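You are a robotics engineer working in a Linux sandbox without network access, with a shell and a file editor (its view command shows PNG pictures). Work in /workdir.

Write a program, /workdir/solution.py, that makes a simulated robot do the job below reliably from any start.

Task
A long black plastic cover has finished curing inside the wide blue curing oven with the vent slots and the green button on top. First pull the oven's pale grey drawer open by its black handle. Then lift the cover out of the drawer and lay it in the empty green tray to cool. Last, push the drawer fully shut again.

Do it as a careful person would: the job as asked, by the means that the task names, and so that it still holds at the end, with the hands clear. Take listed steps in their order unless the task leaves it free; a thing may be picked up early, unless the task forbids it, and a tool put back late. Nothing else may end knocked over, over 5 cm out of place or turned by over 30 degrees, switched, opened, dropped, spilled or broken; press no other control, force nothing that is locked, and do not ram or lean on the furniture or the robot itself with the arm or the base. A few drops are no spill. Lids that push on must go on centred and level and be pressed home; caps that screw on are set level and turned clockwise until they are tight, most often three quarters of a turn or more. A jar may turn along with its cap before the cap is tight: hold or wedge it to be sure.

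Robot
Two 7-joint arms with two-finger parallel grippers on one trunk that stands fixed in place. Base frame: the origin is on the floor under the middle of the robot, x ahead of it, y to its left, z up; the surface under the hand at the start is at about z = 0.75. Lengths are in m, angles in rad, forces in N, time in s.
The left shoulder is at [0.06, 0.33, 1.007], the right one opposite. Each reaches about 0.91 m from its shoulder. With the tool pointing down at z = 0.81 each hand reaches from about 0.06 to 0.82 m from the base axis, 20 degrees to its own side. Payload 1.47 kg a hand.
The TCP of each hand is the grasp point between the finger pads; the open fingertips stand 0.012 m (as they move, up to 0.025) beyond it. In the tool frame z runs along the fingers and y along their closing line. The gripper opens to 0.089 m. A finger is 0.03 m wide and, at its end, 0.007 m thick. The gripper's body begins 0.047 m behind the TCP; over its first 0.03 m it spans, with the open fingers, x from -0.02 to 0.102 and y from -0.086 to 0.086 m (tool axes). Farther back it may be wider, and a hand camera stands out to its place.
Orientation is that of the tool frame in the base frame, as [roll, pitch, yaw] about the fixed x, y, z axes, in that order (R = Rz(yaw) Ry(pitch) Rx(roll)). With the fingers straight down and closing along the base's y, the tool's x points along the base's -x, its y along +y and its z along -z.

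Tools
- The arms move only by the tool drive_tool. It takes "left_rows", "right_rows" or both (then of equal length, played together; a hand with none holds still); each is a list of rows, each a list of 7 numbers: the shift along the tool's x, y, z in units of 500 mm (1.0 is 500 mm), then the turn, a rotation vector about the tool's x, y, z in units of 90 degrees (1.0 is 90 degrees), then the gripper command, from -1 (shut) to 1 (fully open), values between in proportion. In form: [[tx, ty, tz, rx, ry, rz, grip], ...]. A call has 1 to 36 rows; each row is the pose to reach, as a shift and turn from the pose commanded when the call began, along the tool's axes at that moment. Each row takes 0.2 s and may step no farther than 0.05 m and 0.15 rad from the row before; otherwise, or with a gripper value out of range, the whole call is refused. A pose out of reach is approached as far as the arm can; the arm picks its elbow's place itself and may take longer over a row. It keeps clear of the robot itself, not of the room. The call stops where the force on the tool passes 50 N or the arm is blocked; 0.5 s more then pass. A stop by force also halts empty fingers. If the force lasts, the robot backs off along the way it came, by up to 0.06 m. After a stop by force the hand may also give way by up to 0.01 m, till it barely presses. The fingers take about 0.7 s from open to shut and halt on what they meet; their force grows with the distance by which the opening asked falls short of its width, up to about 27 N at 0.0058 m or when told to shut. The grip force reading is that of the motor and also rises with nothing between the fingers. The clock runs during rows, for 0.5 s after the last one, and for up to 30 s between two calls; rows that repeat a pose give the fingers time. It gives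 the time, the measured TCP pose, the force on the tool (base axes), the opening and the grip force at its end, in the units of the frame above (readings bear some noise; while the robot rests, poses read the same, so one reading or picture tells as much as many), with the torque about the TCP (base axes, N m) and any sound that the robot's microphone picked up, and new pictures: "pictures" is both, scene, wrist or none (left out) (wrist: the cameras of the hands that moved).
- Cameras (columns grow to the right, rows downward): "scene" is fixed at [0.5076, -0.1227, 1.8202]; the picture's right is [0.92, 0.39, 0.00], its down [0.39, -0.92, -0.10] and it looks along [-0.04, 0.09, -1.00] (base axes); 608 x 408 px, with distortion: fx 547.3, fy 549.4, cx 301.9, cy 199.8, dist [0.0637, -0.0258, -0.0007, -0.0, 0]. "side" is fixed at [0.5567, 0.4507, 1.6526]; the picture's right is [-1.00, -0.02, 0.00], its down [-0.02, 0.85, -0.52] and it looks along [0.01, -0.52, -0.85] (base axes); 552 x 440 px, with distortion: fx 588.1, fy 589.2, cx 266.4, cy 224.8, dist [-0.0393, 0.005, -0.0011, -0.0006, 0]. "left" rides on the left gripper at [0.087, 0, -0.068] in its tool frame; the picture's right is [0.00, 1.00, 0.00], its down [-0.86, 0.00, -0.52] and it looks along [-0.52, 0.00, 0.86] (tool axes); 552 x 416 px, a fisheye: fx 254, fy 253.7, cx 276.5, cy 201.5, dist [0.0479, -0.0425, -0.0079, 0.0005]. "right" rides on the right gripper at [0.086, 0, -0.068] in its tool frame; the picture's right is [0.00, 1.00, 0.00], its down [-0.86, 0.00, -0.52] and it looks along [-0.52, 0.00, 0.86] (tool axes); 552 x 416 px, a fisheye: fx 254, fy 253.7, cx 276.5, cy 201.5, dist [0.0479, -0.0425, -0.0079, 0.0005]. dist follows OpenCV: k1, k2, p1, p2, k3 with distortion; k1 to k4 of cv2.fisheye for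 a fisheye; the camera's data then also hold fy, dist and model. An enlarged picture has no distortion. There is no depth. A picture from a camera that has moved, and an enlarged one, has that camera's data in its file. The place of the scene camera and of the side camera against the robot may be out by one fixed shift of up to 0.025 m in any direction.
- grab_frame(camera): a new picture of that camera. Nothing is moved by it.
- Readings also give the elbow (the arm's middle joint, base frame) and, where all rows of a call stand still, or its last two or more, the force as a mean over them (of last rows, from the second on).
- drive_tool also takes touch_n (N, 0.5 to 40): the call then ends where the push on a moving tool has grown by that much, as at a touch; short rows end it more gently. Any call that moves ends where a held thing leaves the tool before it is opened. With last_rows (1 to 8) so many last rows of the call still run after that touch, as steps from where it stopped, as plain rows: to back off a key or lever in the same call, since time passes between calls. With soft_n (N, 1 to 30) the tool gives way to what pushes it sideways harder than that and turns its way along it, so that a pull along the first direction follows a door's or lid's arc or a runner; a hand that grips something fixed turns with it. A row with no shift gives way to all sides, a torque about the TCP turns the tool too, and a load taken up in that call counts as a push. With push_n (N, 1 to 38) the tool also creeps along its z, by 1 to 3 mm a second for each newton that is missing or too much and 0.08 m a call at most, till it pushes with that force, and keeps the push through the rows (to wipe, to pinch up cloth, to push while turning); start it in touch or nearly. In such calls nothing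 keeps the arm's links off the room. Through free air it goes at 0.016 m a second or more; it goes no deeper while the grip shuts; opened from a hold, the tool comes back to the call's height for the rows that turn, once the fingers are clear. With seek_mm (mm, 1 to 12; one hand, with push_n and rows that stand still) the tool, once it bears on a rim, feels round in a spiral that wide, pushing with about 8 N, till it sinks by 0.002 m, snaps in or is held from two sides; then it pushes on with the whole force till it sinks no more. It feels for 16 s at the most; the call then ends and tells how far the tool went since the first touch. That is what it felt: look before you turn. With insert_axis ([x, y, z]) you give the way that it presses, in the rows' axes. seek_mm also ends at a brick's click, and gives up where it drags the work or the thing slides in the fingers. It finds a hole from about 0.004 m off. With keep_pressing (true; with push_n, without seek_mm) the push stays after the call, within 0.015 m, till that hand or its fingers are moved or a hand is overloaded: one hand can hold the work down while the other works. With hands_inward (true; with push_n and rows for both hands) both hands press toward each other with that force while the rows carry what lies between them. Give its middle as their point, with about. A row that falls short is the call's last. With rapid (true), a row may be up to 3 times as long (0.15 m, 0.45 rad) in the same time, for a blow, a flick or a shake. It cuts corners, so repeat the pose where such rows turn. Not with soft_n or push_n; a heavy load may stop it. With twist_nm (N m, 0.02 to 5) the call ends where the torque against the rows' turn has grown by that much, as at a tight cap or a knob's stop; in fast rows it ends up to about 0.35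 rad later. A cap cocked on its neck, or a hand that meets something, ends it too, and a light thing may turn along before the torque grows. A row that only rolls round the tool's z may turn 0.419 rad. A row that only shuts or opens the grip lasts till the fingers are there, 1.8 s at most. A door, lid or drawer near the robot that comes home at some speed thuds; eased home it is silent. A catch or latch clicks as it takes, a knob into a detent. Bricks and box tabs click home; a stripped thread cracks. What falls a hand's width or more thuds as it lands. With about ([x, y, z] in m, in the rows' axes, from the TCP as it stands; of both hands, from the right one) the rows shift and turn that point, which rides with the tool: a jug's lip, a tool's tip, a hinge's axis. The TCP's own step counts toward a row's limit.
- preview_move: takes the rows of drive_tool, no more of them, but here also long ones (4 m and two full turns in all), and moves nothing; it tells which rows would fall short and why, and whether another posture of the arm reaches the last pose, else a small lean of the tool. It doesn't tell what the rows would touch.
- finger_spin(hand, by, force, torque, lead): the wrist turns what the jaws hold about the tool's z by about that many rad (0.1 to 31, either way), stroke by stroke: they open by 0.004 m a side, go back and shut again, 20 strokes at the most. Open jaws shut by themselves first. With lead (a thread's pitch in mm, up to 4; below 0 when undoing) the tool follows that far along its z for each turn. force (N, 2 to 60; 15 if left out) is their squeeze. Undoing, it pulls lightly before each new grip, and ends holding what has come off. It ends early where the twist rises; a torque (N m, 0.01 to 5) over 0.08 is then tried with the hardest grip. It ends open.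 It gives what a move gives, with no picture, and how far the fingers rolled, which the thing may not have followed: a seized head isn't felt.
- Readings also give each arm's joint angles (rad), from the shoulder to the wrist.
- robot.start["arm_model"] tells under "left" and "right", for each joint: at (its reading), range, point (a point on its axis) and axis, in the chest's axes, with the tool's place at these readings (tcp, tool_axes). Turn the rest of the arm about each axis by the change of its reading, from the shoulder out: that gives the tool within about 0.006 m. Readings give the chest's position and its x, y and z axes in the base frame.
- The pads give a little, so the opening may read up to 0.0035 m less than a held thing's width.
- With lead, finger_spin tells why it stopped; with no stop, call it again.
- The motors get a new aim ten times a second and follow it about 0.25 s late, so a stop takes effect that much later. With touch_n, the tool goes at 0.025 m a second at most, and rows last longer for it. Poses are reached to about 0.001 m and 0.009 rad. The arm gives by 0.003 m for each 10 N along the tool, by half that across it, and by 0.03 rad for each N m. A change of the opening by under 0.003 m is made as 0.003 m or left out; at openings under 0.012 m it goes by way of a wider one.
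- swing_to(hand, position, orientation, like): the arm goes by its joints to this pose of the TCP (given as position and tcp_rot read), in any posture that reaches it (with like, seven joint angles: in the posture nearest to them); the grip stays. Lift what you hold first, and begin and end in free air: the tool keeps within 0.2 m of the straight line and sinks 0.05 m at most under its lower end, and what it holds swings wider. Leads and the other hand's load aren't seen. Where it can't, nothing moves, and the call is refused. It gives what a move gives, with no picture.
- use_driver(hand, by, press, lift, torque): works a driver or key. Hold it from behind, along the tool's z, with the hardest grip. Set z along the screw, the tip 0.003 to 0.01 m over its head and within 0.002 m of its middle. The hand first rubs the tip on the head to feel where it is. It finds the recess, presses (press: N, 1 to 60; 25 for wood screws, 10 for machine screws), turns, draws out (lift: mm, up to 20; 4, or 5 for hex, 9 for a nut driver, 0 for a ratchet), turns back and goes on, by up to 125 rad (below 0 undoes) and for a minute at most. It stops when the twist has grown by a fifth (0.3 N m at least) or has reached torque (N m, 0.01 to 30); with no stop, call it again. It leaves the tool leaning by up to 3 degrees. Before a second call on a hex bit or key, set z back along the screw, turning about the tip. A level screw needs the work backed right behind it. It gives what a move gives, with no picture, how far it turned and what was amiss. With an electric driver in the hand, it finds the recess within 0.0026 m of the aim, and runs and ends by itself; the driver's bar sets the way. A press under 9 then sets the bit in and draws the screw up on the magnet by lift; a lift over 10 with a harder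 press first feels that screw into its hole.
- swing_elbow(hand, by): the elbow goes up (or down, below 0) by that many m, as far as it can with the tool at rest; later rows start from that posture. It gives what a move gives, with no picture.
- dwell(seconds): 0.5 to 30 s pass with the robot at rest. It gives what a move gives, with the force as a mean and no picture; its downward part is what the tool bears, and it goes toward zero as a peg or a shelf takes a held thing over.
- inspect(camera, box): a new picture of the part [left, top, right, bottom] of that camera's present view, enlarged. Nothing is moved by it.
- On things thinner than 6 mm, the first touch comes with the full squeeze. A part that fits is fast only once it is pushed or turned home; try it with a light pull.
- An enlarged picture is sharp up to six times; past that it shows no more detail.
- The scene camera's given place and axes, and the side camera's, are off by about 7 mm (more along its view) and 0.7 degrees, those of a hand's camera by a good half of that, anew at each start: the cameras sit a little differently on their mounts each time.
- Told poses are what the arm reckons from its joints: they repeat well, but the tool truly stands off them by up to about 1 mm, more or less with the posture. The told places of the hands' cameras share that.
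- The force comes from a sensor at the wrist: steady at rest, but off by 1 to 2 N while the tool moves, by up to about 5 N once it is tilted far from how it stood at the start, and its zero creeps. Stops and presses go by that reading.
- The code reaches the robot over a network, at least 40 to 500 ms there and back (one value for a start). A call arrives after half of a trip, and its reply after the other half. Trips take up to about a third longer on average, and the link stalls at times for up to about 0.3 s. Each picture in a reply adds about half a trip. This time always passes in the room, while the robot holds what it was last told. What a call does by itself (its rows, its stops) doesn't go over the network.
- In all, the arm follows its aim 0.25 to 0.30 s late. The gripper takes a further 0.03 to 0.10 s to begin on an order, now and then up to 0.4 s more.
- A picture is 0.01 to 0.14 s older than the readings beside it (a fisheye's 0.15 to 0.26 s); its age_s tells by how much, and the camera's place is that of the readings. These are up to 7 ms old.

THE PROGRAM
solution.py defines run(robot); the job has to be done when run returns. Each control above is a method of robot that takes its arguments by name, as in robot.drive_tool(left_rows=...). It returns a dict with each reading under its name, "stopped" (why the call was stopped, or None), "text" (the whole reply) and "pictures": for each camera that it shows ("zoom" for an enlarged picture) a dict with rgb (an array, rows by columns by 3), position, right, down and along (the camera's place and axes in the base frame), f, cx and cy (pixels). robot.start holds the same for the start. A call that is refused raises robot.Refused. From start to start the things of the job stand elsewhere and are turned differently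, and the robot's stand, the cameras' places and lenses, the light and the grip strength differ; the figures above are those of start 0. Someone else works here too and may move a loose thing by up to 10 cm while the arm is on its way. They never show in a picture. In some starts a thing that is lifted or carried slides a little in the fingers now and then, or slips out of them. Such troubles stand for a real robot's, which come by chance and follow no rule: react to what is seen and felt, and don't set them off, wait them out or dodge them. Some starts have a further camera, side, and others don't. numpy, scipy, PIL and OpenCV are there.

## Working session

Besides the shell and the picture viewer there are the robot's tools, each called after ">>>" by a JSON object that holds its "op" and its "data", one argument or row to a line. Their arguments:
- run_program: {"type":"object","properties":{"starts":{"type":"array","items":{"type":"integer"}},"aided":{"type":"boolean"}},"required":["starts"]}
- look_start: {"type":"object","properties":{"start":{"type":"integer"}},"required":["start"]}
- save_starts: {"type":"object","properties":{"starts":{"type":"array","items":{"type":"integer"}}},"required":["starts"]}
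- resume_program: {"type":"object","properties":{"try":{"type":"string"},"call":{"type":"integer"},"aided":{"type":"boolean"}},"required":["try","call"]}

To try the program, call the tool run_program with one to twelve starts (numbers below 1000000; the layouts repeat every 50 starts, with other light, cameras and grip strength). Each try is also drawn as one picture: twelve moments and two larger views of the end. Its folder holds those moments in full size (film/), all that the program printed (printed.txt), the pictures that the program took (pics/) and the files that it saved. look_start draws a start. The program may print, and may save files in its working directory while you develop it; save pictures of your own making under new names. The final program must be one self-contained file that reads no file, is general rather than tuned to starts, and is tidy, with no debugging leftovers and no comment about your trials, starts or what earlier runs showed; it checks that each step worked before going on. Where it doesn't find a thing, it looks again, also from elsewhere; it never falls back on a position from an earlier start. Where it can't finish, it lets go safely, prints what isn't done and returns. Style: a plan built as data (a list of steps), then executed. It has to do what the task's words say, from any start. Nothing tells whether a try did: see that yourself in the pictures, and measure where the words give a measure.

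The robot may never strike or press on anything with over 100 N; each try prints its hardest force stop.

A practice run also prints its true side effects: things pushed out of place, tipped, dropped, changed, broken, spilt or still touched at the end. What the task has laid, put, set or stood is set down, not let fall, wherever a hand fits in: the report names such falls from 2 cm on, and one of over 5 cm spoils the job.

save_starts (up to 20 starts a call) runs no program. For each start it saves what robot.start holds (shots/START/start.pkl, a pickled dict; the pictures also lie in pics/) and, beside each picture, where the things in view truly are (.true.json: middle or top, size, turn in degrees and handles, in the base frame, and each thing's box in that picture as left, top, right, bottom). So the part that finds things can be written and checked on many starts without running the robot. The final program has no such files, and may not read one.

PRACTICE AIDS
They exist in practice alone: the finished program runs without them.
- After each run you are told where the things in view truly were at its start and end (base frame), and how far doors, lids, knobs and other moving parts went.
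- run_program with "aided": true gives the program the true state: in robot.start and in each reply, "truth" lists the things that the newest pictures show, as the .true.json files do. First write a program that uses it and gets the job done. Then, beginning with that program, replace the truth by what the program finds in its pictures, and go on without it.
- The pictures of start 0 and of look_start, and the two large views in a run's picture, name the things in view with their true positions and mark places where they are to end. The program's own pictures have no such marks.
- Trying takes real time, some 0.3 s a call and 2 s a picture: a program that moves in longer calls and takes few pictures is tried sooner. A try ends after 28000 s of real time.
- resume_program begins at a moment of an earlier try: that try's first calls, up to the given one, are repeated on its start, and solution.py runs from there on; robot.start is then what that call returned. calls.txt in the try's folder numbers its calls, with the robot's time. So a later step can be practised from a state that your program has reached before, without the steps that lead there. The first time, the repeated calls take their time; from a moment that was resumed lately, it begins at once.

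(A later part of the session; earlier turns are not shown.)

>>> {"op": "run_program", "data": {
  "starts": [7000,7001,7002,7003,7004,7005,7007,7008,7009,7010,7011,7013]
}}

```text
start 7000: the program ran to its end; ended at 138 s after 62 calls; force stops 0; side effects: none; picture: runs/038_start7000/film.png
truly, at the start (base frame, m): curing box drawer middle [0.888, -0.12, 0.784], slid to 0.0 (shut 0.0, open 0.17); black yoke cover middle [0.932, -0.152, 0.78], turned 68.0 degrees; green pass tray top [0.37, 0.0, 0.754], turned 0.0 degrees; driver board middle [0.402, -0.29, 0.762], turned -88.0 degrees; green pass tray middle [0.37, 0.0, 0.765], turned 0.0 degrees; lamp head middle [0.58, -0.25, 0.778], turned -82.0 degrees; board brush middle [0.56, -0.02, 0.767], turned -90.0 degrees; sponge middle [0.555, -0.145, 0.765]; lamp head middle [0.59, -0.325, 0.778], turned -100.0 degrees; alcohol pad middle [0.626, -0.05, 0.757], turned -90.0 degrees; white-dot hub bearing middle [0.69, 0.215, 0.775], slid to 0.0 (shut 0.0, open 0.007)
truly, at the end (base frame, m): curing box drawer middle [0.888, -0.12, 0.784], slid to -0.0 (shut 0.0, open 0.17); black yoke cover middle [0.369, -0.001, 0.765], turned 90.0 degrees; green pass tray top [0.37, 0.0, 0.754], turned 0.0 degrees; driver board middle [0.402, -0.29, 0.762], turned -88.0 degrees; lamp head middle [0.58, -0.25, 0.778], turned -82.0 degrees; lamp head middle [0.59, -0.325, 0.778], turned -100.0 degrees; sponge middle [0.555, -0.145, 0.765]; lamp head middle [0.575, 0.445, 0.778], turned -84.0 degrees; board brush middle [0.56, -0.02, 0.767], turned -90.0 degrees; alcohol pad middle [0.626, -0.05, 0.757], turned -90.0 degrees; green pass tray middle [0.37, 0.0, 0.765], turned 0.0 degrees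; lamp head middle [0.57, 0.515, 0.778], turned -84.0 degrees; red-dot hub bearing middle [0.69, 0.335, 0.775], slid to 0.0 (shut 0.0, open 0.007); lamp head middle [0.665, 0.435, 0.778], turned -87.0 degrees; yellow-dot hub bearing middle [0.695, 0.275, 0.775], slid to 0.0 (shut 0.0, open 0.007)
truly, parts that move: curing box drawer slides from 0 (shut) to 170 (open) mm: 0 at the start, 0 to 170 on the way, -0 at the end; white-dot hub bearing slides from 0 (shut) to 7 (open) mm: 0 at the start, 0 to 0 on the way, 0 at the end; motor pinion turns from 0 (shut) to 360 (open) degrees: -0 at the start, -0 to -0 on the way, -0 at the end; curing box start button slides from 0 (shut) to 4 (open) mm: -0 at the start, -0 to -0 on the way, -0 at the end; press ram slides from 0 (shut) to 50 (open) mm: 0 at the start, 0 to 0 on the way, 0 at the end; press lever turns from 0 (shut) to 110 (open) degrees: -0 at the start, -0 to -0 on the way, -0 at the end; yellow-dot hub bearing slides from 0 (shut) to 7 (open) mm: 0 at the start, 0 to 0 on the way, 0 at the end; red-dot hub bearing slides from 0 (shut) to 7 (open) mm: 0 at the start, 0 to 0 on the way, 0 at the end

start 7001: the program ran to its end; ended at 440 s after 209 calls; force stops 0; side effects: none; picture: runs/038_start7001/film.png
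truly, at the start (base frame, m): curing box drawer middle [0.888, -0.02, 0.784], slid to 0.0 (shut 0.0, open 0.17); black yoke cover middle [0.952, -0.066, 0.78], turned -92.0 degrees; green pass tray top [0.442, 0.15, 0.754], turned 0.0 degrees; driver board middle [0.474, -0.14, 0.762], turned -88.0 degrees; lamp head middle [0.662, -0.175, 0.778], turned -100.0 degrees; lamp head middle [0.652, -0.1, 0.778], turned -82.0 degrees; green pass tray middle [0.442, 0.15, 0.765], turned 0.0 degrees; sponge middle [0.627, 0.005, 0.765]; board brush middle [0.632, 0.13, 0.767], turned -90.0 degrees; alcohol pad middle [0.698, 0.1, 0.757], turned -90.0 degrees; white-dot hub bearing middle [0.69, 0.315, 0.775], slid to 0.0 (shut 0.0, open 0.007); white-dot spindle hub middle [0.69, 0.315, 0.761], turned -90.0 degrees; white spacer middle [0.728, 0.262, 0.768], turned -90.0 degrees; yellow-dot hub bearing middle [0.695, 0.375, 0.775], slid to 0.0 (shut 0.0, open 0.007); curing box start button middle [0.89, -0.14, 0.88], slid to -0.0 (shut 0.0, open 0.004); yellow-dot spindle hub middle [0.695, 0.375, 0.761], turned -90.0 degrees
truly, at the end (base frame, m): curing box drawer middle [0.888, -0.02, 0.784], slid to -0.0 (shut 0.0, open 0.17); black yoke cover middle [0.442, 0.149, 0.765], turned -90.0 degrees; green pass tray top [0.442, 0.15, 0.754], turned 0.0 degrees; driver board middle [0.474, -0.14, 0.762], turned -88.0 degrees; lamp head middle [0.575, 0.545, 0.778], turned -84.0 degrees; lamp head middle [0.663, -0.176, 0.778], turned -101.0 degrees; lamp head middle [0.57, 0.615, 0.778], turned -84.0 degrees; lamp head middle [0.652, -0.1, 0.778], turned -82.0 degrees; lamp head middle [0.665, 0.535, 0.778], turned -87.0 degrees; red-dot hub bearing middle [0.69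, 0.435, 0.775], slid to 0.0 (shut 0.0, open 0.007); motor lead middle [0.385, -0.588, 0.764]; yellow-dot hub bearing middle [0.695, 0.375, 0.775], slid to 0.0 (shut 0.0, open 0.007); red-dot spindle hub middle [0.69, 0.435, 0.761], turned -90.0 degrees; lamp head middle [0.66, 0.61, 0.778], turned -101.0 degrees; yellow-dot spindle hub middle [0.695, 0.375, 0.761], turned -90.0 degrees; white-dot hub bearing middle [0.69, 0.315, 0.775], slid to 0.0 (shut 0.0, open 0.007)
truly, parts that move: curing box drawer slides from 0 (shut) to 170 (open) mm: 0 at the start, 0 to 167.8 on the way, -0 at the end; white-dot hub bearing slides from 0 (shut) to 7 (open) mm: 0 at the start, 0 to 0 on the way, 0 at the end; yellow-dot hub bearing slides from 0 (shut) to 7 (open) mm: 0 at the start, 0 to 0 on the way, 0 at the end; curing box start button slides from 0 (shut) to 4 (open) mm: -0 at the start, -0 to -0 on the way, -0 at the end; red-dot hub bearing slides from 0 (shut) to 7 (open) mm: 0 at the start, 0 to 0 on the way, 0 at the end; press ram slides from 0 (shut) to 50 (open) mm: 0 at the start, 0 to 0 on the way, 0 at the end
put the pad back: stopped in row 3 (right hand): the held thing left the tool; the commanded pose is now the measured one

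start 7002: the program ran to its end; ended at 175 s after 67 calls; force stops 0; side effects: none; picture: runs/038_start7002/film.png
truly, at the start (base frame, m): curing box drawer middle [0.888, -0.07, 0.784], slid to 0.0 (shut 0.0, open 0.17); black yoke cover middle [0.925, -0.082, 0.78], turned -74.0 degrees; green pass tray top [0.332, 0.1, 0.754], turned 0.0 degrees; board brush middle [0.522, 0.08, 0.767], turned -90.0 degrees; green pass tray middle [0.332, 0.1, 0.765], turned 0.0 degrees; alcohol pad middle [0.588, 0.05, 0.757], turned -90.0 degrees; sponge middle [0.517, -0.045, 0.765]; driver board middle [0.364, -0.19, 0.762], turned -88.0 degrees; lamp head middle [0.552, -0.225, 0.778], turned -100.0 degrees; lamp head middle [0.542, -0.15, 0.778], turned -82.0 degrees; white-dot hub bearing middle [0.69, 0.265, 0.775], slid to 0.0 (shut 0.0, open 0.007); white-dot spindle hub middle [0.69, 0.265, 0.761], turned -90.0 degrees; white spacer middle [0.728, 0.212, 0.768], turned -90.0 degrees; yellow-dot hub bearing middle [0.695, 0.325, 0.775], slid to 0.0 (shut 0.0, open 0.007); yellow-dot spindle hub middle [0.695, 0.325, 0.761], turned -90.0 degrees; white spacer middle [0.749, 0.249, 0.768], turned -90.0 degrees
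truly, at the end (base frame, m): curing box drawer middle [0.888, -0.07, 0.784], slid to -0.0 (shut 0.0, open 0.17); black yoke cover middle [0.331, 0.099, 0.765], turned -90.0 degrees; green pass tray top [0.332, 0.1, 0.754], turned 0.0 degrees; lamp head middle [0.552, -0.225, 0.778], turned -100.0 degrees; lamp head middle [0.542, -0.15, 0.778], turned -82.0 degrees; driver board middle [0.364, -0.19, 0.762], turned -88.0 degrees; sponge middle [0.517, -0.045, 0.765]; lamp head middle [0.575, 0.495, 0.778], turned -84.0 degrees; lamp head middle [0.57, 0.565, 0.778], turned -84.0 degrees; motor lead middle [0.385, -0.638, 0.764]; green pass tray middle [0.332, 0.1, 0.765], turned 0.0 degrees
truly, parts that move: curing box drawer slides from 0 (shut) to 170 (open) mm: 0 at the start, 0 to 170 on the way, -0 at the end; white-dot hub bearing slides from 0 (shut) to 7 (open) mm: 0 at the start, 0 to 0 on the way, 0 at the end; yellow-dot hub bearing slides from 0 (shut) to 7 (open) mm: 0 at the start, 0 to 0 on the way, 0 at the end; motor pinion turns from 0 (shut) to 360 (open) degrees: -0 at the start, -0 to -0 on the way, -0 at the end; curing box start button slides from 0 (shut) to 4 (open) mm: -0 at the start, -0 to -0 on the way, -0 at the end; press ram slides from 0 (shut) to 50 (open) mm: 0 at the start, 0 to 0 on the way, 0 at the end; press lever turns from 0 (shut) to 110 (open) degrees: -0 at the start, -0 to -0 on the way, -0 at the end

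start 7003: the program ran to its end; ended at 169 s after 75 calls; force stops 0; side effects: none; picture: runs/038_start7003/film.png
truly, at the start (base frame, m): curing box drawer middle [0.888, -0.02, 0.784], slid to 0.0 (shut 0.0, open 0.17); black yoke cover middle [0.941, -0.01, 0.78], turned 121.0 degrees; green pass tray top [0.314, 0.15, 0.754], turned 0.0 degrees; lamp head middle [0.534, -0.175, 0.778], turned -100.0 degrees; lamp head middle [0.524, -0.1, 0.778], turned -82.0 degrees; driver board middle [0.346, -0.14, 0.762], turned -88.0 degrees; sponge middle [0.499, 0.005, 0.765]; board brush middle [0.504, 0.13, 0.767], turned -90.0 degrees; green pass tray middle [0.314, 0.15, 0.765], turned 0.0 degrees; alcohol pad middle [0.57, 0.1, 0.757], turned -90.0 degrees; white-dot hub bearing middle [0.69, 0.315, 0.775], slid to 0.0 (shut 0.0, open 0.007); white-dot spindle hub middle [0.69, 0.315, 0.761], turned -90.0 degrees; white spacer middle [0.728, 0.262, 0.768], turned -90.0 degrees; yellow-dot hub bearing middle [0.695, 0.375, 0.775], slid to 0.0 (shut 0.0, open 0.007)
truly, at the end (base frame, m): curing box drawer middle [0.888, -0.02, 0.784], slid to -0.0 (shut 0.0, open 0.17); black yoke cover middle [0.309, 0.15, 0.765], turned 90.0 degrees; green pass tray top [0.314, 0.15, 0.754], turned 0.0 degrees; lamp head middle [0.534, -0.175, 0.778], turned -100.0 degrees; lamp head middle [0.524, -0.1, 0.778], turned -82.0 degrees; driver board middle [0.346, -0.14, 0.762], turned -88.0 degrees; motor lead middle [0.385, -0.588, 0.764]; sponge middle [0.499, 0.005, 0.765]; lamp head middle [0.575, 0.545, 0.778], turned -84.0 degrees; white connector middle [0.295, -0.586, 0.753], turned 178.0 degrees; lamp head middle [0.57, 0.615,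 0.778], turned -84.0 degrees; green pass tray middle [0.314, 0.15, 0.765], turned 0.0 degrees
truly, parts that move: curing box drawer slides from 0 (shut) to 170 (open) mm: 0 at the start, 0 to 170 on the way, -0 at the end; white-dot hub bearing slides from 0 (shut) to 7 (open) mm: 0 at the start, 0 to 0 on the way, 0 at the end; yellow-dot hub bearing slides from 0 (shut) to 7 (open) mm: 0 at the start, 0 to 0 on the way, 0 at the end; curing box start button slides from 0 (shut) to 4 (open) mm: -0 at the start, -0 to -0 on the way, -0 at the end; press ram slides from 0 (shut) to 50 (open) mm: 0 at the start, 0 to 0 on the way, 0 at the end; press lever turns from 0 (shut) to 110 (open) degrees: -0 at the start, -0 to -0 on the way, -0 at the end
lay the cover in the green tray: the thing slipped out of the fingers

start 7004: the program ran to its end; ended at 168 s after 63 calls; force stops 0; side effects: none; picture: runs/038_start7004/film.png
truly, at the start (base frame, m): curing box drawer middle [0.888, -0.07, 0.784], slid to 0.0 (shut 0.0, open 0.17); black yoke cover middle [0.918, -0.057, 0.78], turned -85.0 degrees; green pass tray top [0.314, 0.1, 0.754], turned 0.0 degrees; board brush middle [0.504, 0.08, 0.767], turned -90.0 degrees; lamp head middle [0.524, -0.15, 0.778], turned -82.0 degrees; lamp head middle [0.534, -0.225, 0.778], turned -100.0 degrees; green pass tray middle [0.314, 0.1, 0.765], turned 0.0 degrees; driver board middle [0.346, -0.19, 0.762], turned -88.0 degrees; sponge middle [0.499, -0.045, 0.765]; alcohol pad middle [0.57, 0.05, 0.757], turned -90.0 degrees; white-dot hub bearing middle [0.69, 0.265, 0.775], slid to 0.0 (shut 0.0, open 0.007); white-dot spindle hub middle [0.69, 0.265, 0.761], turned -90.0 degrees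; white spacer middle [0.728, 0.212, 0.768], turned -90.0 degrees; yellow-dot hub bearing middle [0.695, 0.325, 0.775], slid to 0.0 (shut 0.0, open 0.007); yellow-dot spindle hub middle [0.695, 0.325, 0.761], turned -90.0 degrees; white spacer middle [0.749, 0.249, 0.768], turned -90.0 degrees
truly, at the end (base frame, m): curing box drawer middle [0.888, -0.07, 0.784], slid to -0.0 (shut 0.0, open 0.17); black yoke cover middle [0.311, 0.098, 0.765], turned -90.0 degrees; green pass tray top [0.314, 0.1, 0.754], turned 0.0 degrees; lamp head middle [0.534, -0.225, 0.778], turned -100.0 degrees; lamp head middle [0.524, -0.15, 0.778], turned -82.0 degrees; driver board middle [0.346, -0.19, 0.762], turned -88.0 degrees; sponge middle [0.499, -0.045, 0.765]; lamp head middle [0.575, 0.495, 0.778], turned -84.0 degrees; lamp head middle [0.57, 0.565, 0.778], turned -84.0 degrees; motor lead middle [0.385, -0.638, 0.764]; green pass tray middle [0.314, 0.1, 0.765], turned 0.0 degrees
truly, parts that move: curing box drawer slides from 0 (shut) to 170 (open) mm: 0 at the start, 0 to 170 on the way, -0 at the end; white-dot hub bearing slides from 0 (shut) to 7 (open) mm: 0 at the start, 0 to 0 on the way, 0 at the end; yellow-dot hub bearing slides from 0 (shut) to 7 (open) mm: 0 at the start, 0 to 0 on the way, 0 at the end; motor pinion turns from 0 (shut) to 360 (open) degrees: -0 at the start, -0 to -0 on the way, -0 at the end; curing box start button slides from 0 (shut) to 4 (open) mm: -0 at the start, -0 to -0 on the way, -0 at the end; press ram slides from 0 (shut) to 50 (open) mm: 0 at the start, 0 to 0 on the way, 0 at the end; press lever turns from 0 (shut) to 110 (open) degrees: -0 at the start, -0 to -0 on the way, -0 at the end

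start 7005: the program ran to its end; ended at 311 s after 195 calls; force stops 0; side effects: none; picture: runs/038_start7005/film.png
truly, at the start (base frame, m): curing box drawer middle [0.838, -0.02, 0.784], slid to 0.0 (shut 0.0, open 0.17); black yoke cover middle [0.904, -0.056, 0.78], turned -79.0 degrees; green pass tray top [0.377, 0.15, 0.754], turned 0.0 degrees; lamp head middle [0.597, -0.175, 0.778], turned -100.0 degrees; green pass tray middle [0.377, 0.15, 0.765], turned 0.0 degrees; board brush middle [0.567, 0.13, 0.767], turned -90.0 degrees; lamp head middle [0.587, -0.1, 0.778], turned -82.0 degrees; driver board middle [0.409, -0.14, 0.762], turned -88.0 degrees; sponge middle [0.562, 0.005, 0.765]; alcohol pad middle [0.633, 0.1, 0.757], turned -90.0 degrees; curing box start button middle [0.84, -0.14, 0.88], slid to -0.0 (shut 0.0, open 0.004); white-dot hub bearing middle [0.64, 0.315, 0.775], slid to 0.0 (shut 0.0, open 0.007); white-dot spindle hub middle [0.64, 0.315, 0.761], turned -90.0 degrees; white spacer middle [0.678, 0.262, 0.768], turned -90.0 degrees; yellow-dot hub bearing middle [0.645, 0.375, 0.775], slid to 0.0 (shut 0.0, open 0.007); white spacer middle [0.699, 0.299, 0.768], turned -90.0 degrees
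truly, at the end (base frame, m): curing box drawer middle [0.838, -0.02, 0.784], slid to -0.0 (shut 0.0, open 0.17); black yoke cover middle [0.377, 0.153, 0.765], turned -90.0 degrees; green pass tray top [0.377, 0.15, 0.754], turned 0.0 degrees; lamp head middle [0.598, -0.175, 0.778], turned -100.0 degrees; driver board middle [0.409, -0.14, 0.762], turned -88.0 degrees; lamp head middle [0.525, 0.545, 0.778], turned -84.0 degrees; lamp head middle [0.587, -0.099, 0.778], turned -82.0 degrees; lamp head middle [0.52, 0.615, 0.778], turned -84.0 degrees; lamp head middle [0.615, 0.535, 0.778], turned -87.0 degrees; red-dot hub bearing middle [0.64, 0.435, 0.775], slid to 0.0 (shut 0.0, open 0.007); motor lead middle [0.335, -0.588, 0.764]; lamp head middle [0.61, 0.61, 0.778], turned -101.0 degrees; yellow-dot hub bearing middle [0.645, 0.375, 0.775], slid to 0.0 (shut 0.0, open 0.007); red-dot spindle hub middle [0.64, 0.435, 0.761], turned -90.0 degrees; sponge middle [0.562, 0.005, 0.765]; yellow-dot spindle hub middle [0.645, 0.375, 0.761], turned -90.0 degrees
truly, parts that move: curing box drawer slides from 0 (shut) to 170 (open) mm: 0 at the start, 0 to 165.5 on the way, -0 at the end; curing box start button slides from 0 (shut) to 4 (open) mm: -0 at the start, -0 to -0 on the way, -0 at the end; white-dot hub bearing slides from 0 (shut) to 7 (open) mm: 0 at the start, 0 to 0 on the way, 0 at the end; yellow-dot hub bearing slides from 0 (shut) to 7 (open) mm: 0 at the start, 0 to 0 on the way, 0 at the end; red-dot hub bearing slides from 0 (shut) to 7 (open) mm: 0 at the start, 0 to 0 on the way, 0 at the end; press ram slides from 0 (shut) to 50 (open) mm: 0 at the start, 0 to 0 on the way, 0 at the end
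put the pad back: stopped in row 2 (right hand): the held thing left the tool; the commanded pose is now the measured one

start 7007: the program ran to its end; ended at 128 s after 58 calls; force stops 0; side effects: none; picture: runs/038_start7007/film.png
truly, at the start (base frame, m): curing box drawer middle [0.838, -0.02, 0.784], slid to 0.0 (shut 0.0, open 0.17); black yoke cover middle [0.868, 0.027, 0.78], turned 77.0 degrees; green pass tray top [0.32, 0.188, 0.754], turned 0.0 degrees; press ram middle [0.8, 0.33, 0.915], slid to 0.0 (shut 0.0, open 0.05); white-dot hub bearing middle [0.64, 0.315, 0.775], slid to 0.0 (shut 0.0, open 0.007); yellow-dot hub bearing middle [0.645, 0.375, 0.775], slid to 0.0 (shut 0.0, open 0.007); white-dot spindle hub middle [0.64, 0.315, 0.761], turned -90.0 degrees; yellow-dot spindle hub middle [0.645, 0.375, 0.761], turned -90.0 degrees; white spacer middle [0.687, 0.341, 0.768], turned -90.0 degrees; white spacer middle [0.678, 0.262, 0.768], turned -90.0 degrees; white spacer middle [0.699, 0.299, 0.768], turned -90.0 degrees; red-dot hub bearing middle [0.64, 0.435, 0.775], slid to 0.0 (shut 0.0, open 0.007); white spacer middle [0.708, 0.364, 0.768], turned -90.0 degrees; white spacer middle [0.683, 0.402, 0.768], turned -90.0 degrees; red-dot spindle hub middle [0.64, 0.435, 0.761], turned -90.0 degrees; board brush middle [0.51, 0.168, 0.767], turned -90.0 degrees
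truly, at the end (base frame, m): curing box drawer middle [0.838, -0.02, 0.784], slid to -0.0 (shut 0.0, open 0.17); black yoke cover middle [0.319, 0.186, 0.765], turned 90.0 degrees; green pass tray top [0.32, 0.188, 0.754], turned 0.0 degrees; lamp head middle [0.54, -0.137, 0.778], turned -100.0 degrees; driver board middle [0.352, -0.102, 0.762], turned -88.0 degrees; lamp head middle [0.53, -0.062, 0.778], turned -82.0 degrees; lamp head middle [0.525, 0.545, 0.778], turned -84.0 degrees; lamp head middle [0.52, 0.615, 0.778], turned -84.0 degrees; motor lead middle [0.335, -0.588, 0.764]; lamp head middle [0.615, 0.535, 0.778], turned -87.0 degrees; lamp head middle [0.61, 0.61, 0.778], turned -101.0 degrees; sponge middle [0.505, 0.043, 0.765]; green pass tray middle [0.32, 0.188, 0.765], turned 0.0 degrees; stepper motor middle [0.528, 0.723, 0.765], turned -104.0 degrees; red-dot hub bearing middle [0.64, 0.435, 0.775], slid to 0.0 (shut 0.0, open 0.007); curing box start button middle [0.84, -0.14, 0.88], slid to -0.0 (shut 0.0, open 0.004)
truly, parts that move: curing box drawer slides from 0 (shut) to 170 (open) mm: 0 at the start, 0 to 170 on the way, -0 at the end; press ram slides from 0 (shut) to 50 (open) mm: 0 at the start, 0 to 0 on the way, 0 at the end; white-dot hub bearing slides from 0 (shut) to 7 (open) mm: 0 at the start, 0 to 0 on the way, 0 at the end; yellow-dot hub bearing slides from 0 (shut) to 7 (open) mm: 0 at the start, 0 to 0 on the way, 0 at the end; red-dot hub bearing slides from 0 (shut) to 7 (open) mm: 0 at the start, 0 to 0 on the way, 0 at the end; curing box start button slides from 0 (shut) to 4 (open) mm: -0 at the start, -0 to -0 on the way, -0 at the end; press lever turns from 0 (shut) to 110 (open) degrees: -0 at the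 start, -0 to -0 on the way, -0 at the end

start 7008: the program ran to its end; ended at 150 s after 64 calls; force stops 0; side effects: none; picture: runs/038_start7008/film.png
truly, at the start (base frame, m): curing box drawer middle [0.888, -0.02, 0.784], slid to 0.0 (shut 0.0, open 0.17); black yoke cover middle [0.913, -0.042, 0.78], turned -85.0 degrees; green pass tray top [0.341, 0.15, 0.754], turned 0.0 degrees; board brush middle [0.531, 0.13, 0.767], turned -90.0 degrees; green pass tray middle [0.341, 0.15, 0.765], turned 0.0 degrees; sponge middle [0.526, 0.005, 0.765]; alcohol pad middle [0.597, 0.1, 0.757], turned -90.0 degrees; driver board middle [0.373, -0.14, 0.762], turned -88.0 degrees; lamp head middle [0.561, -0.175, 0.778], turned -100.0 degrees; lamp head middle [0.551, -0.1, 0.778], turned -82.0 degrees; white-dot hub bearing middle [0.69, 0.315, 0.775], slid to 0.0 (shut 0.0, open 0.007); white-dot spindle hub middle [0.69, 0.315, 0.761], turned -90.0 degrees; white spacer middle [0.728, 0.262, 0.768], turned -90.0 degrees; yellow-dot hub bearing middle [0.695, 0.375, 0.775], slid to 0.0 (shut 0.0, open 0.007); yellow-dot spindle hub middle [0.695, 0.375, 0.761], turned -90.0 degrees; white spacer middle [0.749, 0.299, 0.768], turned -90.0 degrees
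truly, at the end (base frame, m): curing box drawer middle [0.888, -0.02, 0.784], slid to -0.0 (shut 0.0, open 0.17); black yoke cover middle [0.338, 0.149, 0.765], turned -90.0 degrees; green pass tray top [0.341, 0.15, 0.754], turned 0.0 degrees; lamp head middle [0.561, -0.175, 0.778], turned -100.0 degrees; driver board middle [0.373, -0.14, 0.762], turned -88.0 degrees; lamp head middle [0.551, -0.1, 0.778], turned -82.0 degrees; lamp head middle [0.575, 0.545, 0.778], turned -84.0 degrees; motor lead middle [0.385, -0.588, 0.764]; sponge middle [0.526, 0.005, 0.765]; lamp head middle [0.57, 0.615, 0.778], turned -84.0 degrees; white connector middle [0.295, -0.586, 0.753], turned 178.0 degrees; green pass tray middle [0.341, 0.15, 0.765], turned 0.0 degrees
truly, parts that move: curing box drawer slides from 0 (shut) to 170 (open) mm: 0 at the start, 0 to 170 on the way, -0 at the end; white-dot hub bearing slides from 0 (shut) to 7 (open) mm: 0 at the start, 0 to 0 on the way, 0 at the end; yellow-dot hub bearing slides from 0 (shut) to 7 (open) mm: 0 at the start, 0 to 0 on the way, 0 at the end; red-dot hub bearing slides from 0 (shut) to 7 (open) mm: 0 at the start, 0 to 0 on the way, 0 at the end; curing box start button slides from 0 (shut) to 4 (open) mm: -0 at the start, -0 to -0 on the way, -0 at the end; press ram slides from 0 (shut) to 50 (open) mm: 0 at the start, 0 to 0 on the way, 0 at the end; press lever turns from 0 (shut) to 110 (open) degrees: -0 at the start, -0 to -0 on the way, -0 at the end

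start 7009: the program ran to its end; ended at 136 s after 64 calls; force stops 0; side effects: none; picture: runs/038_start7009/film.png
truly, at the start (base frame, m): curing box drawer middle [0.838, -0.07, 0.784], slid to 0.0 (shut 0.0, open 0.17); black yoke cover middle [0.91, -0.027, 0.78], turned -97.0 degrees; green pass tray top [0.32, 0.06, 0.754], turned 0.0 degrees; white-dot hub bearing middle [0.64, 0.265, 0.775], slid to 0.0 (shut 0.0, open 0.007); white-dot spindle hub middle [0.64, 0.265, 0.761], turned -90.0 degrees; white spacer middle [0.678, 0.212, 0.768], turned -90.0 degrees; board brush middle [0.51, 0.04, 0.767], turned -90.0 degrees; yellow-dot hub bearing middle [0.645, 0.325, 0.775], slid to 0.0 (shut 0.0, open 0.007); white spacer middle [0.699, 0.249, 0.768], turned -90.0 degrees; press ram middle [0.8, 0.28, 0.915], slid to 0.0 (shut 0.0, open 0.05); white spacer middle [0.687, 0.291, 0.768], turned -90.0 degrees; alcohol pad middle [0.576, 0.01, 0.757], turned -90.0 degrees; yellow-dot spindle hub middle [0.645, 0.325, 0.761], turned -90.0 degrees; lid middle [0.765, 0.165, 0.791], turned -90.0 degrees; lamp head middle [0.53, -0.19, 0.778], turned -82.0 degrees; white spacer middle [0.708, 0.314, 0.768], turned -90.0 degrees
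truly, at the end (base frame, m): curing box drawer middle [0.838, -0.07, 0.784], slid to -0.0 (shut 0.0, open 0.17); black yoke cover middle [0.318, 0.063, 0.765], turned -89.0 degrees; green pass tray top [0.32, 0.06, 0.754], turned 0.0 degrees; lamp head middle [0.54, -0.265, 0.778], turned -100.0 degrees; lamp head middle [0.53, -0.19, 0.778], turned -82.0 degrees; driver board middle [0.352, -0.23, 0.762], turned -88.0 degrees; sponge middle [0.505, -0.085, 0.765]; lamp head middle [0.525, 0.495, 0.778], turned -84.0 degrees; lamp head middle [0.52, 0.565, 0.778], turned -84.0 degrees; curing box start button middle [0.84, -0.19, 0.88], slid to -0.0 (shut 0.0, open 0.004); board brush middle [0.51, 0.04, 0.767], turned -90.0 degrees; alcohol pad middle [0.576, 0.01, 0.757], turned -90.0 degrees; lamp head middle [0.615, 0.485, 0.778], turned -87.0 degrees; red-dot hub bearing middle [0.64, 0.385, 0.775], slid to 0.0 (shut 0.0, open 0.007); motor lead middle [0.335, -0.638, 0.764]; green pass tray middle [0.32, 0.06, 0.765], turned 0.0 degrees
truly, parts that move: curing box drawer slides from 0 (shut) to 170 (open) mm: 0 at the start, 0 to 170 on the way, -0 at the end; white-dot hub bearing slides from 0 (shut) to 7 (open) mm: 0 at the start, 0 to 0 on the way, 0 at the end; yellow-dot hub bearing slides from 0 (shut) to 7 (open) mm: 0 at the start, 0 to 0 on the way, 0 at the end; press ram slides from 0 (shut) to 50 (open) mm: 0 at the start, 0 to 0 on the way, 0 at the end; motor pinion turns from 0 (shut) to 360 (open) degrees: -0 at the start, -0 to -0 on the way, -0 at the end; red-dot hub bearing slides from 0 (shut) to 7 (open) mm: 0 at the start, 0 to 0 on the way, 0 at the end; curing box start button slides from 0 (shut) to 4 (open) mm: -0 at the start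, -0 to -0 on the way, -0 at the end; press lever turns from 0 (shut) to 110 (open) degrees: -0 at the start, -0 to -0 on the way, -0 at the end

start 7010: the program ran to its end; ended at 148 s after 64 calls; force stops 0; side effects: none; picture: runs/038_start7010/film.png
truly, at the start (base frame, m): curing box drawer middle [0.838, -0.02, 0.784], slid to 0.0 (shut 0.0, open 0.17); black yoke cover middle [0.853, -0.068, 0.78], turned 97.0 degrees; green pass tray top [0.32, 0.182, 0.754], turned 0.0 degrees; board brush middle [0.51, 0.162, 0.767], turned -90.0 degrees; lamp head middle [0.54, -0.143, 0.778], turned -100.0 degrees; lamp head middle [0.53, -0.068, 0.778], turned -82.0 degrees; driver board middle [0.352, -0.108, 0.762], turned -88.0 degrees; green pass tray middle [0.32, 0.182, 0.765], turned 0.0 degrees; sponge middle [0.505, 0.037, 0.765]; alcohol pad middle [0.576, 0.132, 0.757], turned -90.0 degrees; white-dot hub bearing middle [0.64, 0.315, 0.775], slid to 0.0 (shut 0.0, open 0.007); white-dot spindle hub middle [0.64, 0.315, 0.761], turned -90.0 degrees; white spacer middle [0.678, 0.262, 0.768], turned -90.0 degrees; yellow-dot hub bearing middle [0.645, 0.375, 0.775], slid to 0.0 (shut 0.0, open 0.007); white spacer middle [0.699, 0.299, 0.768], turned -90.0 degrees; yellow-dot spindle hub middle [0.645, 0.375, 0.761], turned -90.0 degrees
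truly, at the end (base frame, m): curing box drawer middle [0.838, -0.02, 0.784], slid to -0.0 (shut 0.0, open 0.17); black yoke cover middle [0.318, 0.182, 0.765], turned 90.0 degrees; green pass tray top [0.32, 0.182, 0.754], turned 0.0 degrees; lamp head middle [0.54, -0.143, 0.778], turned -100.0 degrees; driver board middle [0.352, -0.108, 0.762], turned -88.0 degrees; lamp head middle [0.53, -0.068, 0.778], turned -82.0 degrees; lamp head middle [0.525, 0.545, 0.778], turned -84.0 degrees; lamp head middle [0.52, 0.615, 0.778], turned -84.0 degrees; motor lead middle [0.335, -0.588, 0.764]; lamp head middle [0.615, 0.535, 0.778], turned -87.0 degrees; sponge middle [0.505, 0.037, 0.765]; green pass tray middle [0.32, 0.182, 0.765], turned 0.0 degrees; lamp head middle [0.61, 0.61, 0.778], turned -101.0 degrees; stepper motor middle [0.528, 0.722, 0.765], turned -104.0 degrees; red-dot hub bearing middle [0.64, 0.435, 0.775], slid to 0.0 (shut 0.0, open 0.007); curing box start button middle [0.84, -0.14, 0.88], slid to -0.0 (shut 0.0, open 0.004)
truly, parts that move: curing box drawer slides from 0 (shut) to 170 (open) mm: 0 at the start, 0 to 170 on the way, -0 at the end; white-dot hub bearing slides from 0 (shut) to 7 (open) mm: 0 at the start, 0 to 0 on the way, 0 at the end; yellow-dot hub bearing slides from 0 (shut) to 7 (open) mm: 0 at the start, 0 to 0 on the way, 0 at the end; red-dot hub bearing slides from 0 (shut) to 7 (open) mm: 0 at the start, 0 to 0 on the way, 0 at the end; curing box start button slides from 0 (shut) to 4 (open) mm: -0 at the start, -0 to -0 on the way, -0 at the end; press ram slides from 0 (shut) to 50 (open) mm: 0 at the start, 0 to 0 on the way, 0 at the end; press lever turns from 0 (shut) to 110 (open) degrees: -0 at the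 start, -0 to -0 on the way, -0 at the end

start 7011: the program ran to its end; ended at 142 s after 65 calls; force stops 0; side effects: none; picture: runs/038_start7011/film.png
truly, at the start (base frame, m): curing box drawer middle [0.838, -0.07, 0.784], slid to 0.0 (shut 0.0, open 0.17); black yoke cover middle [0.895, -0.039, 0.78], turned 75.0 degrees; green pass tray top [0.283, 0.1, 0.754], turned 0.0 degrees; lamp head middle [0.493, -0.15, 0.778], turned -82.0 degrees; lamp head middle [0.503, -0.225, 0.778], turned -100.0 degrees; sponge middle [0.468, -0.045, 0.765]; driver board middle [0.315, -0.19, 0.762], turned -88.0 degrees; board brush middle [0.473, 0.08, 0.767], turned -90.0 degrees; green pass tray middle [0.283, 0.1, 0.765], turned 0.0 degrees; alcohol pad middle [0.539, 0.05, 0.757], turned -90.0 degrees; white-dot hub bearing middle [0.64, 0.265, 0.775], slid to 0.0 (shut 0.0, open 0.007); white-dot spindle hub middle [0.64, 0.265, 0.761], turned -90.0 degrees; yellow-dot hub bearing middle [0.645, 0.325, 0.775], slid to 0.0 (shut 0.0, open 0.007); white spacer middle [0.678, 0.212, 0.768], turned -90.0 degrees; yellow-dot spindle hub middle [0.645, 0.325, 0.761], turned -90.0 degrees; white spacer middle [0.699, 0.249, 0.768], turned -90.0 degrees
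truly, at the end (base frame, m): curing box drawer middle [0.838, -0.07, 0.784], slid to -0.0 (shut 0.0, open 0.17); black yoke cover middle [0.28, 0.1, 0.765], turned 90.0 degrees; green pass tray top [0.283, 0.1, 0.754], turned 0.0 degrees; lamp head middle [0.503, -0.225, 0.778], turned -100.0 degrees; lamp head middle [0.493, -0.15, 0.778], turned -82.0 degrees; driver board middle [0.315, -0.19, 0.762], turned -88.0 degrees; sponge middle [0.468, -0.045, 0.765]; lamp head middle [0.525, 0.495, 0.778], turned -84.0 degrees; lamp head middle [0.52, 0.565, 0.778], turned -84.0 degrees; curing box start button middle [0.84, -0.19, 0.88], slid to -0.0 (shut 0.0, open 0.004); green pass tray middle [0.283, 0.1, 0.765], turned 0.0 degrees; motor lead middle [0.335, -0.638, 0.764]
truly, parts that move: curing box drawer slides from 0 (shut) to 170 (open) mm: 0 at the start, 0 to 170 on the way, -0 at the end; white-dot hub bearing slides from 0 (shut) to 7 (open) mm: 0 at the start, 0 to 0 on the way, 0 at the end; yellow-dot hub bearing slides from 0 (shut) to 7 (open) mm: 0 at the start, 0 to 0 on the way, 0 at the end; motor pinion turns from 0 (shut) to 360 (open) degrees: -0 at the start, -0 to -0 on the way, -0 at the end; red-dot hub bearing slides from 0 (shut) to 7 (open) mm: 0 at the start, 0 to 0 on the way, 0 at the end; curing box start button slides from 0 (shut) to 4 (open) mm: -0 at the start, -0 to -0 on the way, -0 at the end; press ram slides from 0 (shut) to 50 (open) mm: 0 at the start, 0 to 0 on the way, 0 at the end; press lever turns from 0 (shut) to 110 (open) degrees: -0 at the start, -0 to -0 on the way, -0 at the end

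start 7013: the program ran to its end; ended at 151 s after 62 calls; force stops 0; side effects: none; picture: runs/038_start7013/film.png
truly, at the start (base frame, m): curing box drawer middle [0.838, -0.07, 0.784], slid to 0.0 (shut 0.0, open 0.17); black yoke cover middle [0.885, -0.102, 0.78], turned -81.0 degrees; green pass tray top [0.32, 0.052, 0.754], turned 0.0 degrees; board brush middle [0.51, 0.032, 0.767], turned -90.0 degrees; green pass tray middle [0.32, 0.052, 0.765], turned 0.0 degrees; alcohol pad middle [0.576, 0.002, 0.757], turned -90.0 degrees; driver board middle [0.352, -0.238, 0.762], turned -88.0 degrees; sponge middle [0.505, -0.093, 0.765]; white-dot hub bearing middle [0.64, 0.265, 0.775], slid to 0.0 (shut 0.0, open 0.007); lamp head middle [0.53, -0.198, 0.778], turned -82.0 degrees; lamp head middle [0.54, -0.273, 0.778], turned -100.0 degrees; white-dot spindle hub middle [0.64, 0.265, 0.761], turned -90.0 degrees; white spacer middle [0.678, 0.212, 0.768], turned -90.0 degrees; yellow-dot hub bearing middle [0.645, 0.325, 0.775], slid to 0.0 (shut 0.0, open 0.007); white spacer middle [0.699, 0.249, 0.768], turned -90.0 degrees; yellow-dot spindle hub middle [0.645, 0.325, 0.761], turned -90.0 degrees
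truly, at the end (base frame, m): curing box drawer middle [0.838, -0.07, 0.784], slid to -0.0 (shut 0.0, open 0.17); black yoke cover middle [0.318, 0.056, 0.765], turned -90.0 degrees; green pass tray top [0.32, 0.052, 0.754], turned 0.0 degrees; lamp head middle [0.54, -0.273, 0.778], turned -100.0 degrees; lamp head middle [0.53, -0.198, 0.778], turned -82.0 degrees; driver board middle [0.352, -0.238, 0.762], turned -88.0 degrees; sponge middle [0.505, -0.093, 0.765]; lamp head middle [0.525, 0.495, 0.778], turned -84.0 degrees; lamp head middle [0.52, 0.565, 0.778], turned -84.0 degrees; board brush middle [0.51, 0.032, 0.767], turned -90.0 degrees; alcohol pad middle [0.576, 0.002, 0.757], turned -90.0 degrees; curing box start button middle [0.84, -0.19, 0.88], slid to -0.0 (shut 0.0, open 0.004); lamp head middle [0.615, 0.485, 0.778], turned -87.0 degrees; green pass tray middle [0.32, 0.052, 0.765], turned 0.0 degrees; red-dot hub bearing middle [0.64, 0.385, 0.775], slid to 0.0 (shut 0.0, open 0.007); motor lead middle [0.335, -0.638, 0.764]
truly, parts that move: curing box drawer slides from 0 (shut) to 170 (open) mm: 0 at the start, 0 to 170 on the way, -0 at the end; white-dot hub bearing slides from 0 (shut) to 7 (open) mm: 0 at the start, 0 to 0 on the way, 0 at the end; yellow-dot hub bearing slides from 0 (shut) to 7 (open) mm: 0 at the start, 0 to 0 on the way, 0 at the end; motor pinion turns from 0 (shut) to 360 (open) degrees: -0 at the start, -0 to -0 on the way, -0 at the end; red-dot hub bearing slides from 0 (shut) to 7 (open) mm: 0 at the start, 0 to 0 on the way, 0 at the end; curing box start button slides from 0 (shut) to 4 (open) mm: -0 at the start, -0 to -0 on the way, -0 at the end; press ram slides from 0 (shut) to 50 (open) mm: 0 at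 the start, 0 to 0 on the way, 0 at the end; press lever turns from 0 (shut) to 110 (open) degrees: -0 at the start, -0 to -0 on the way, -0 at the end
```

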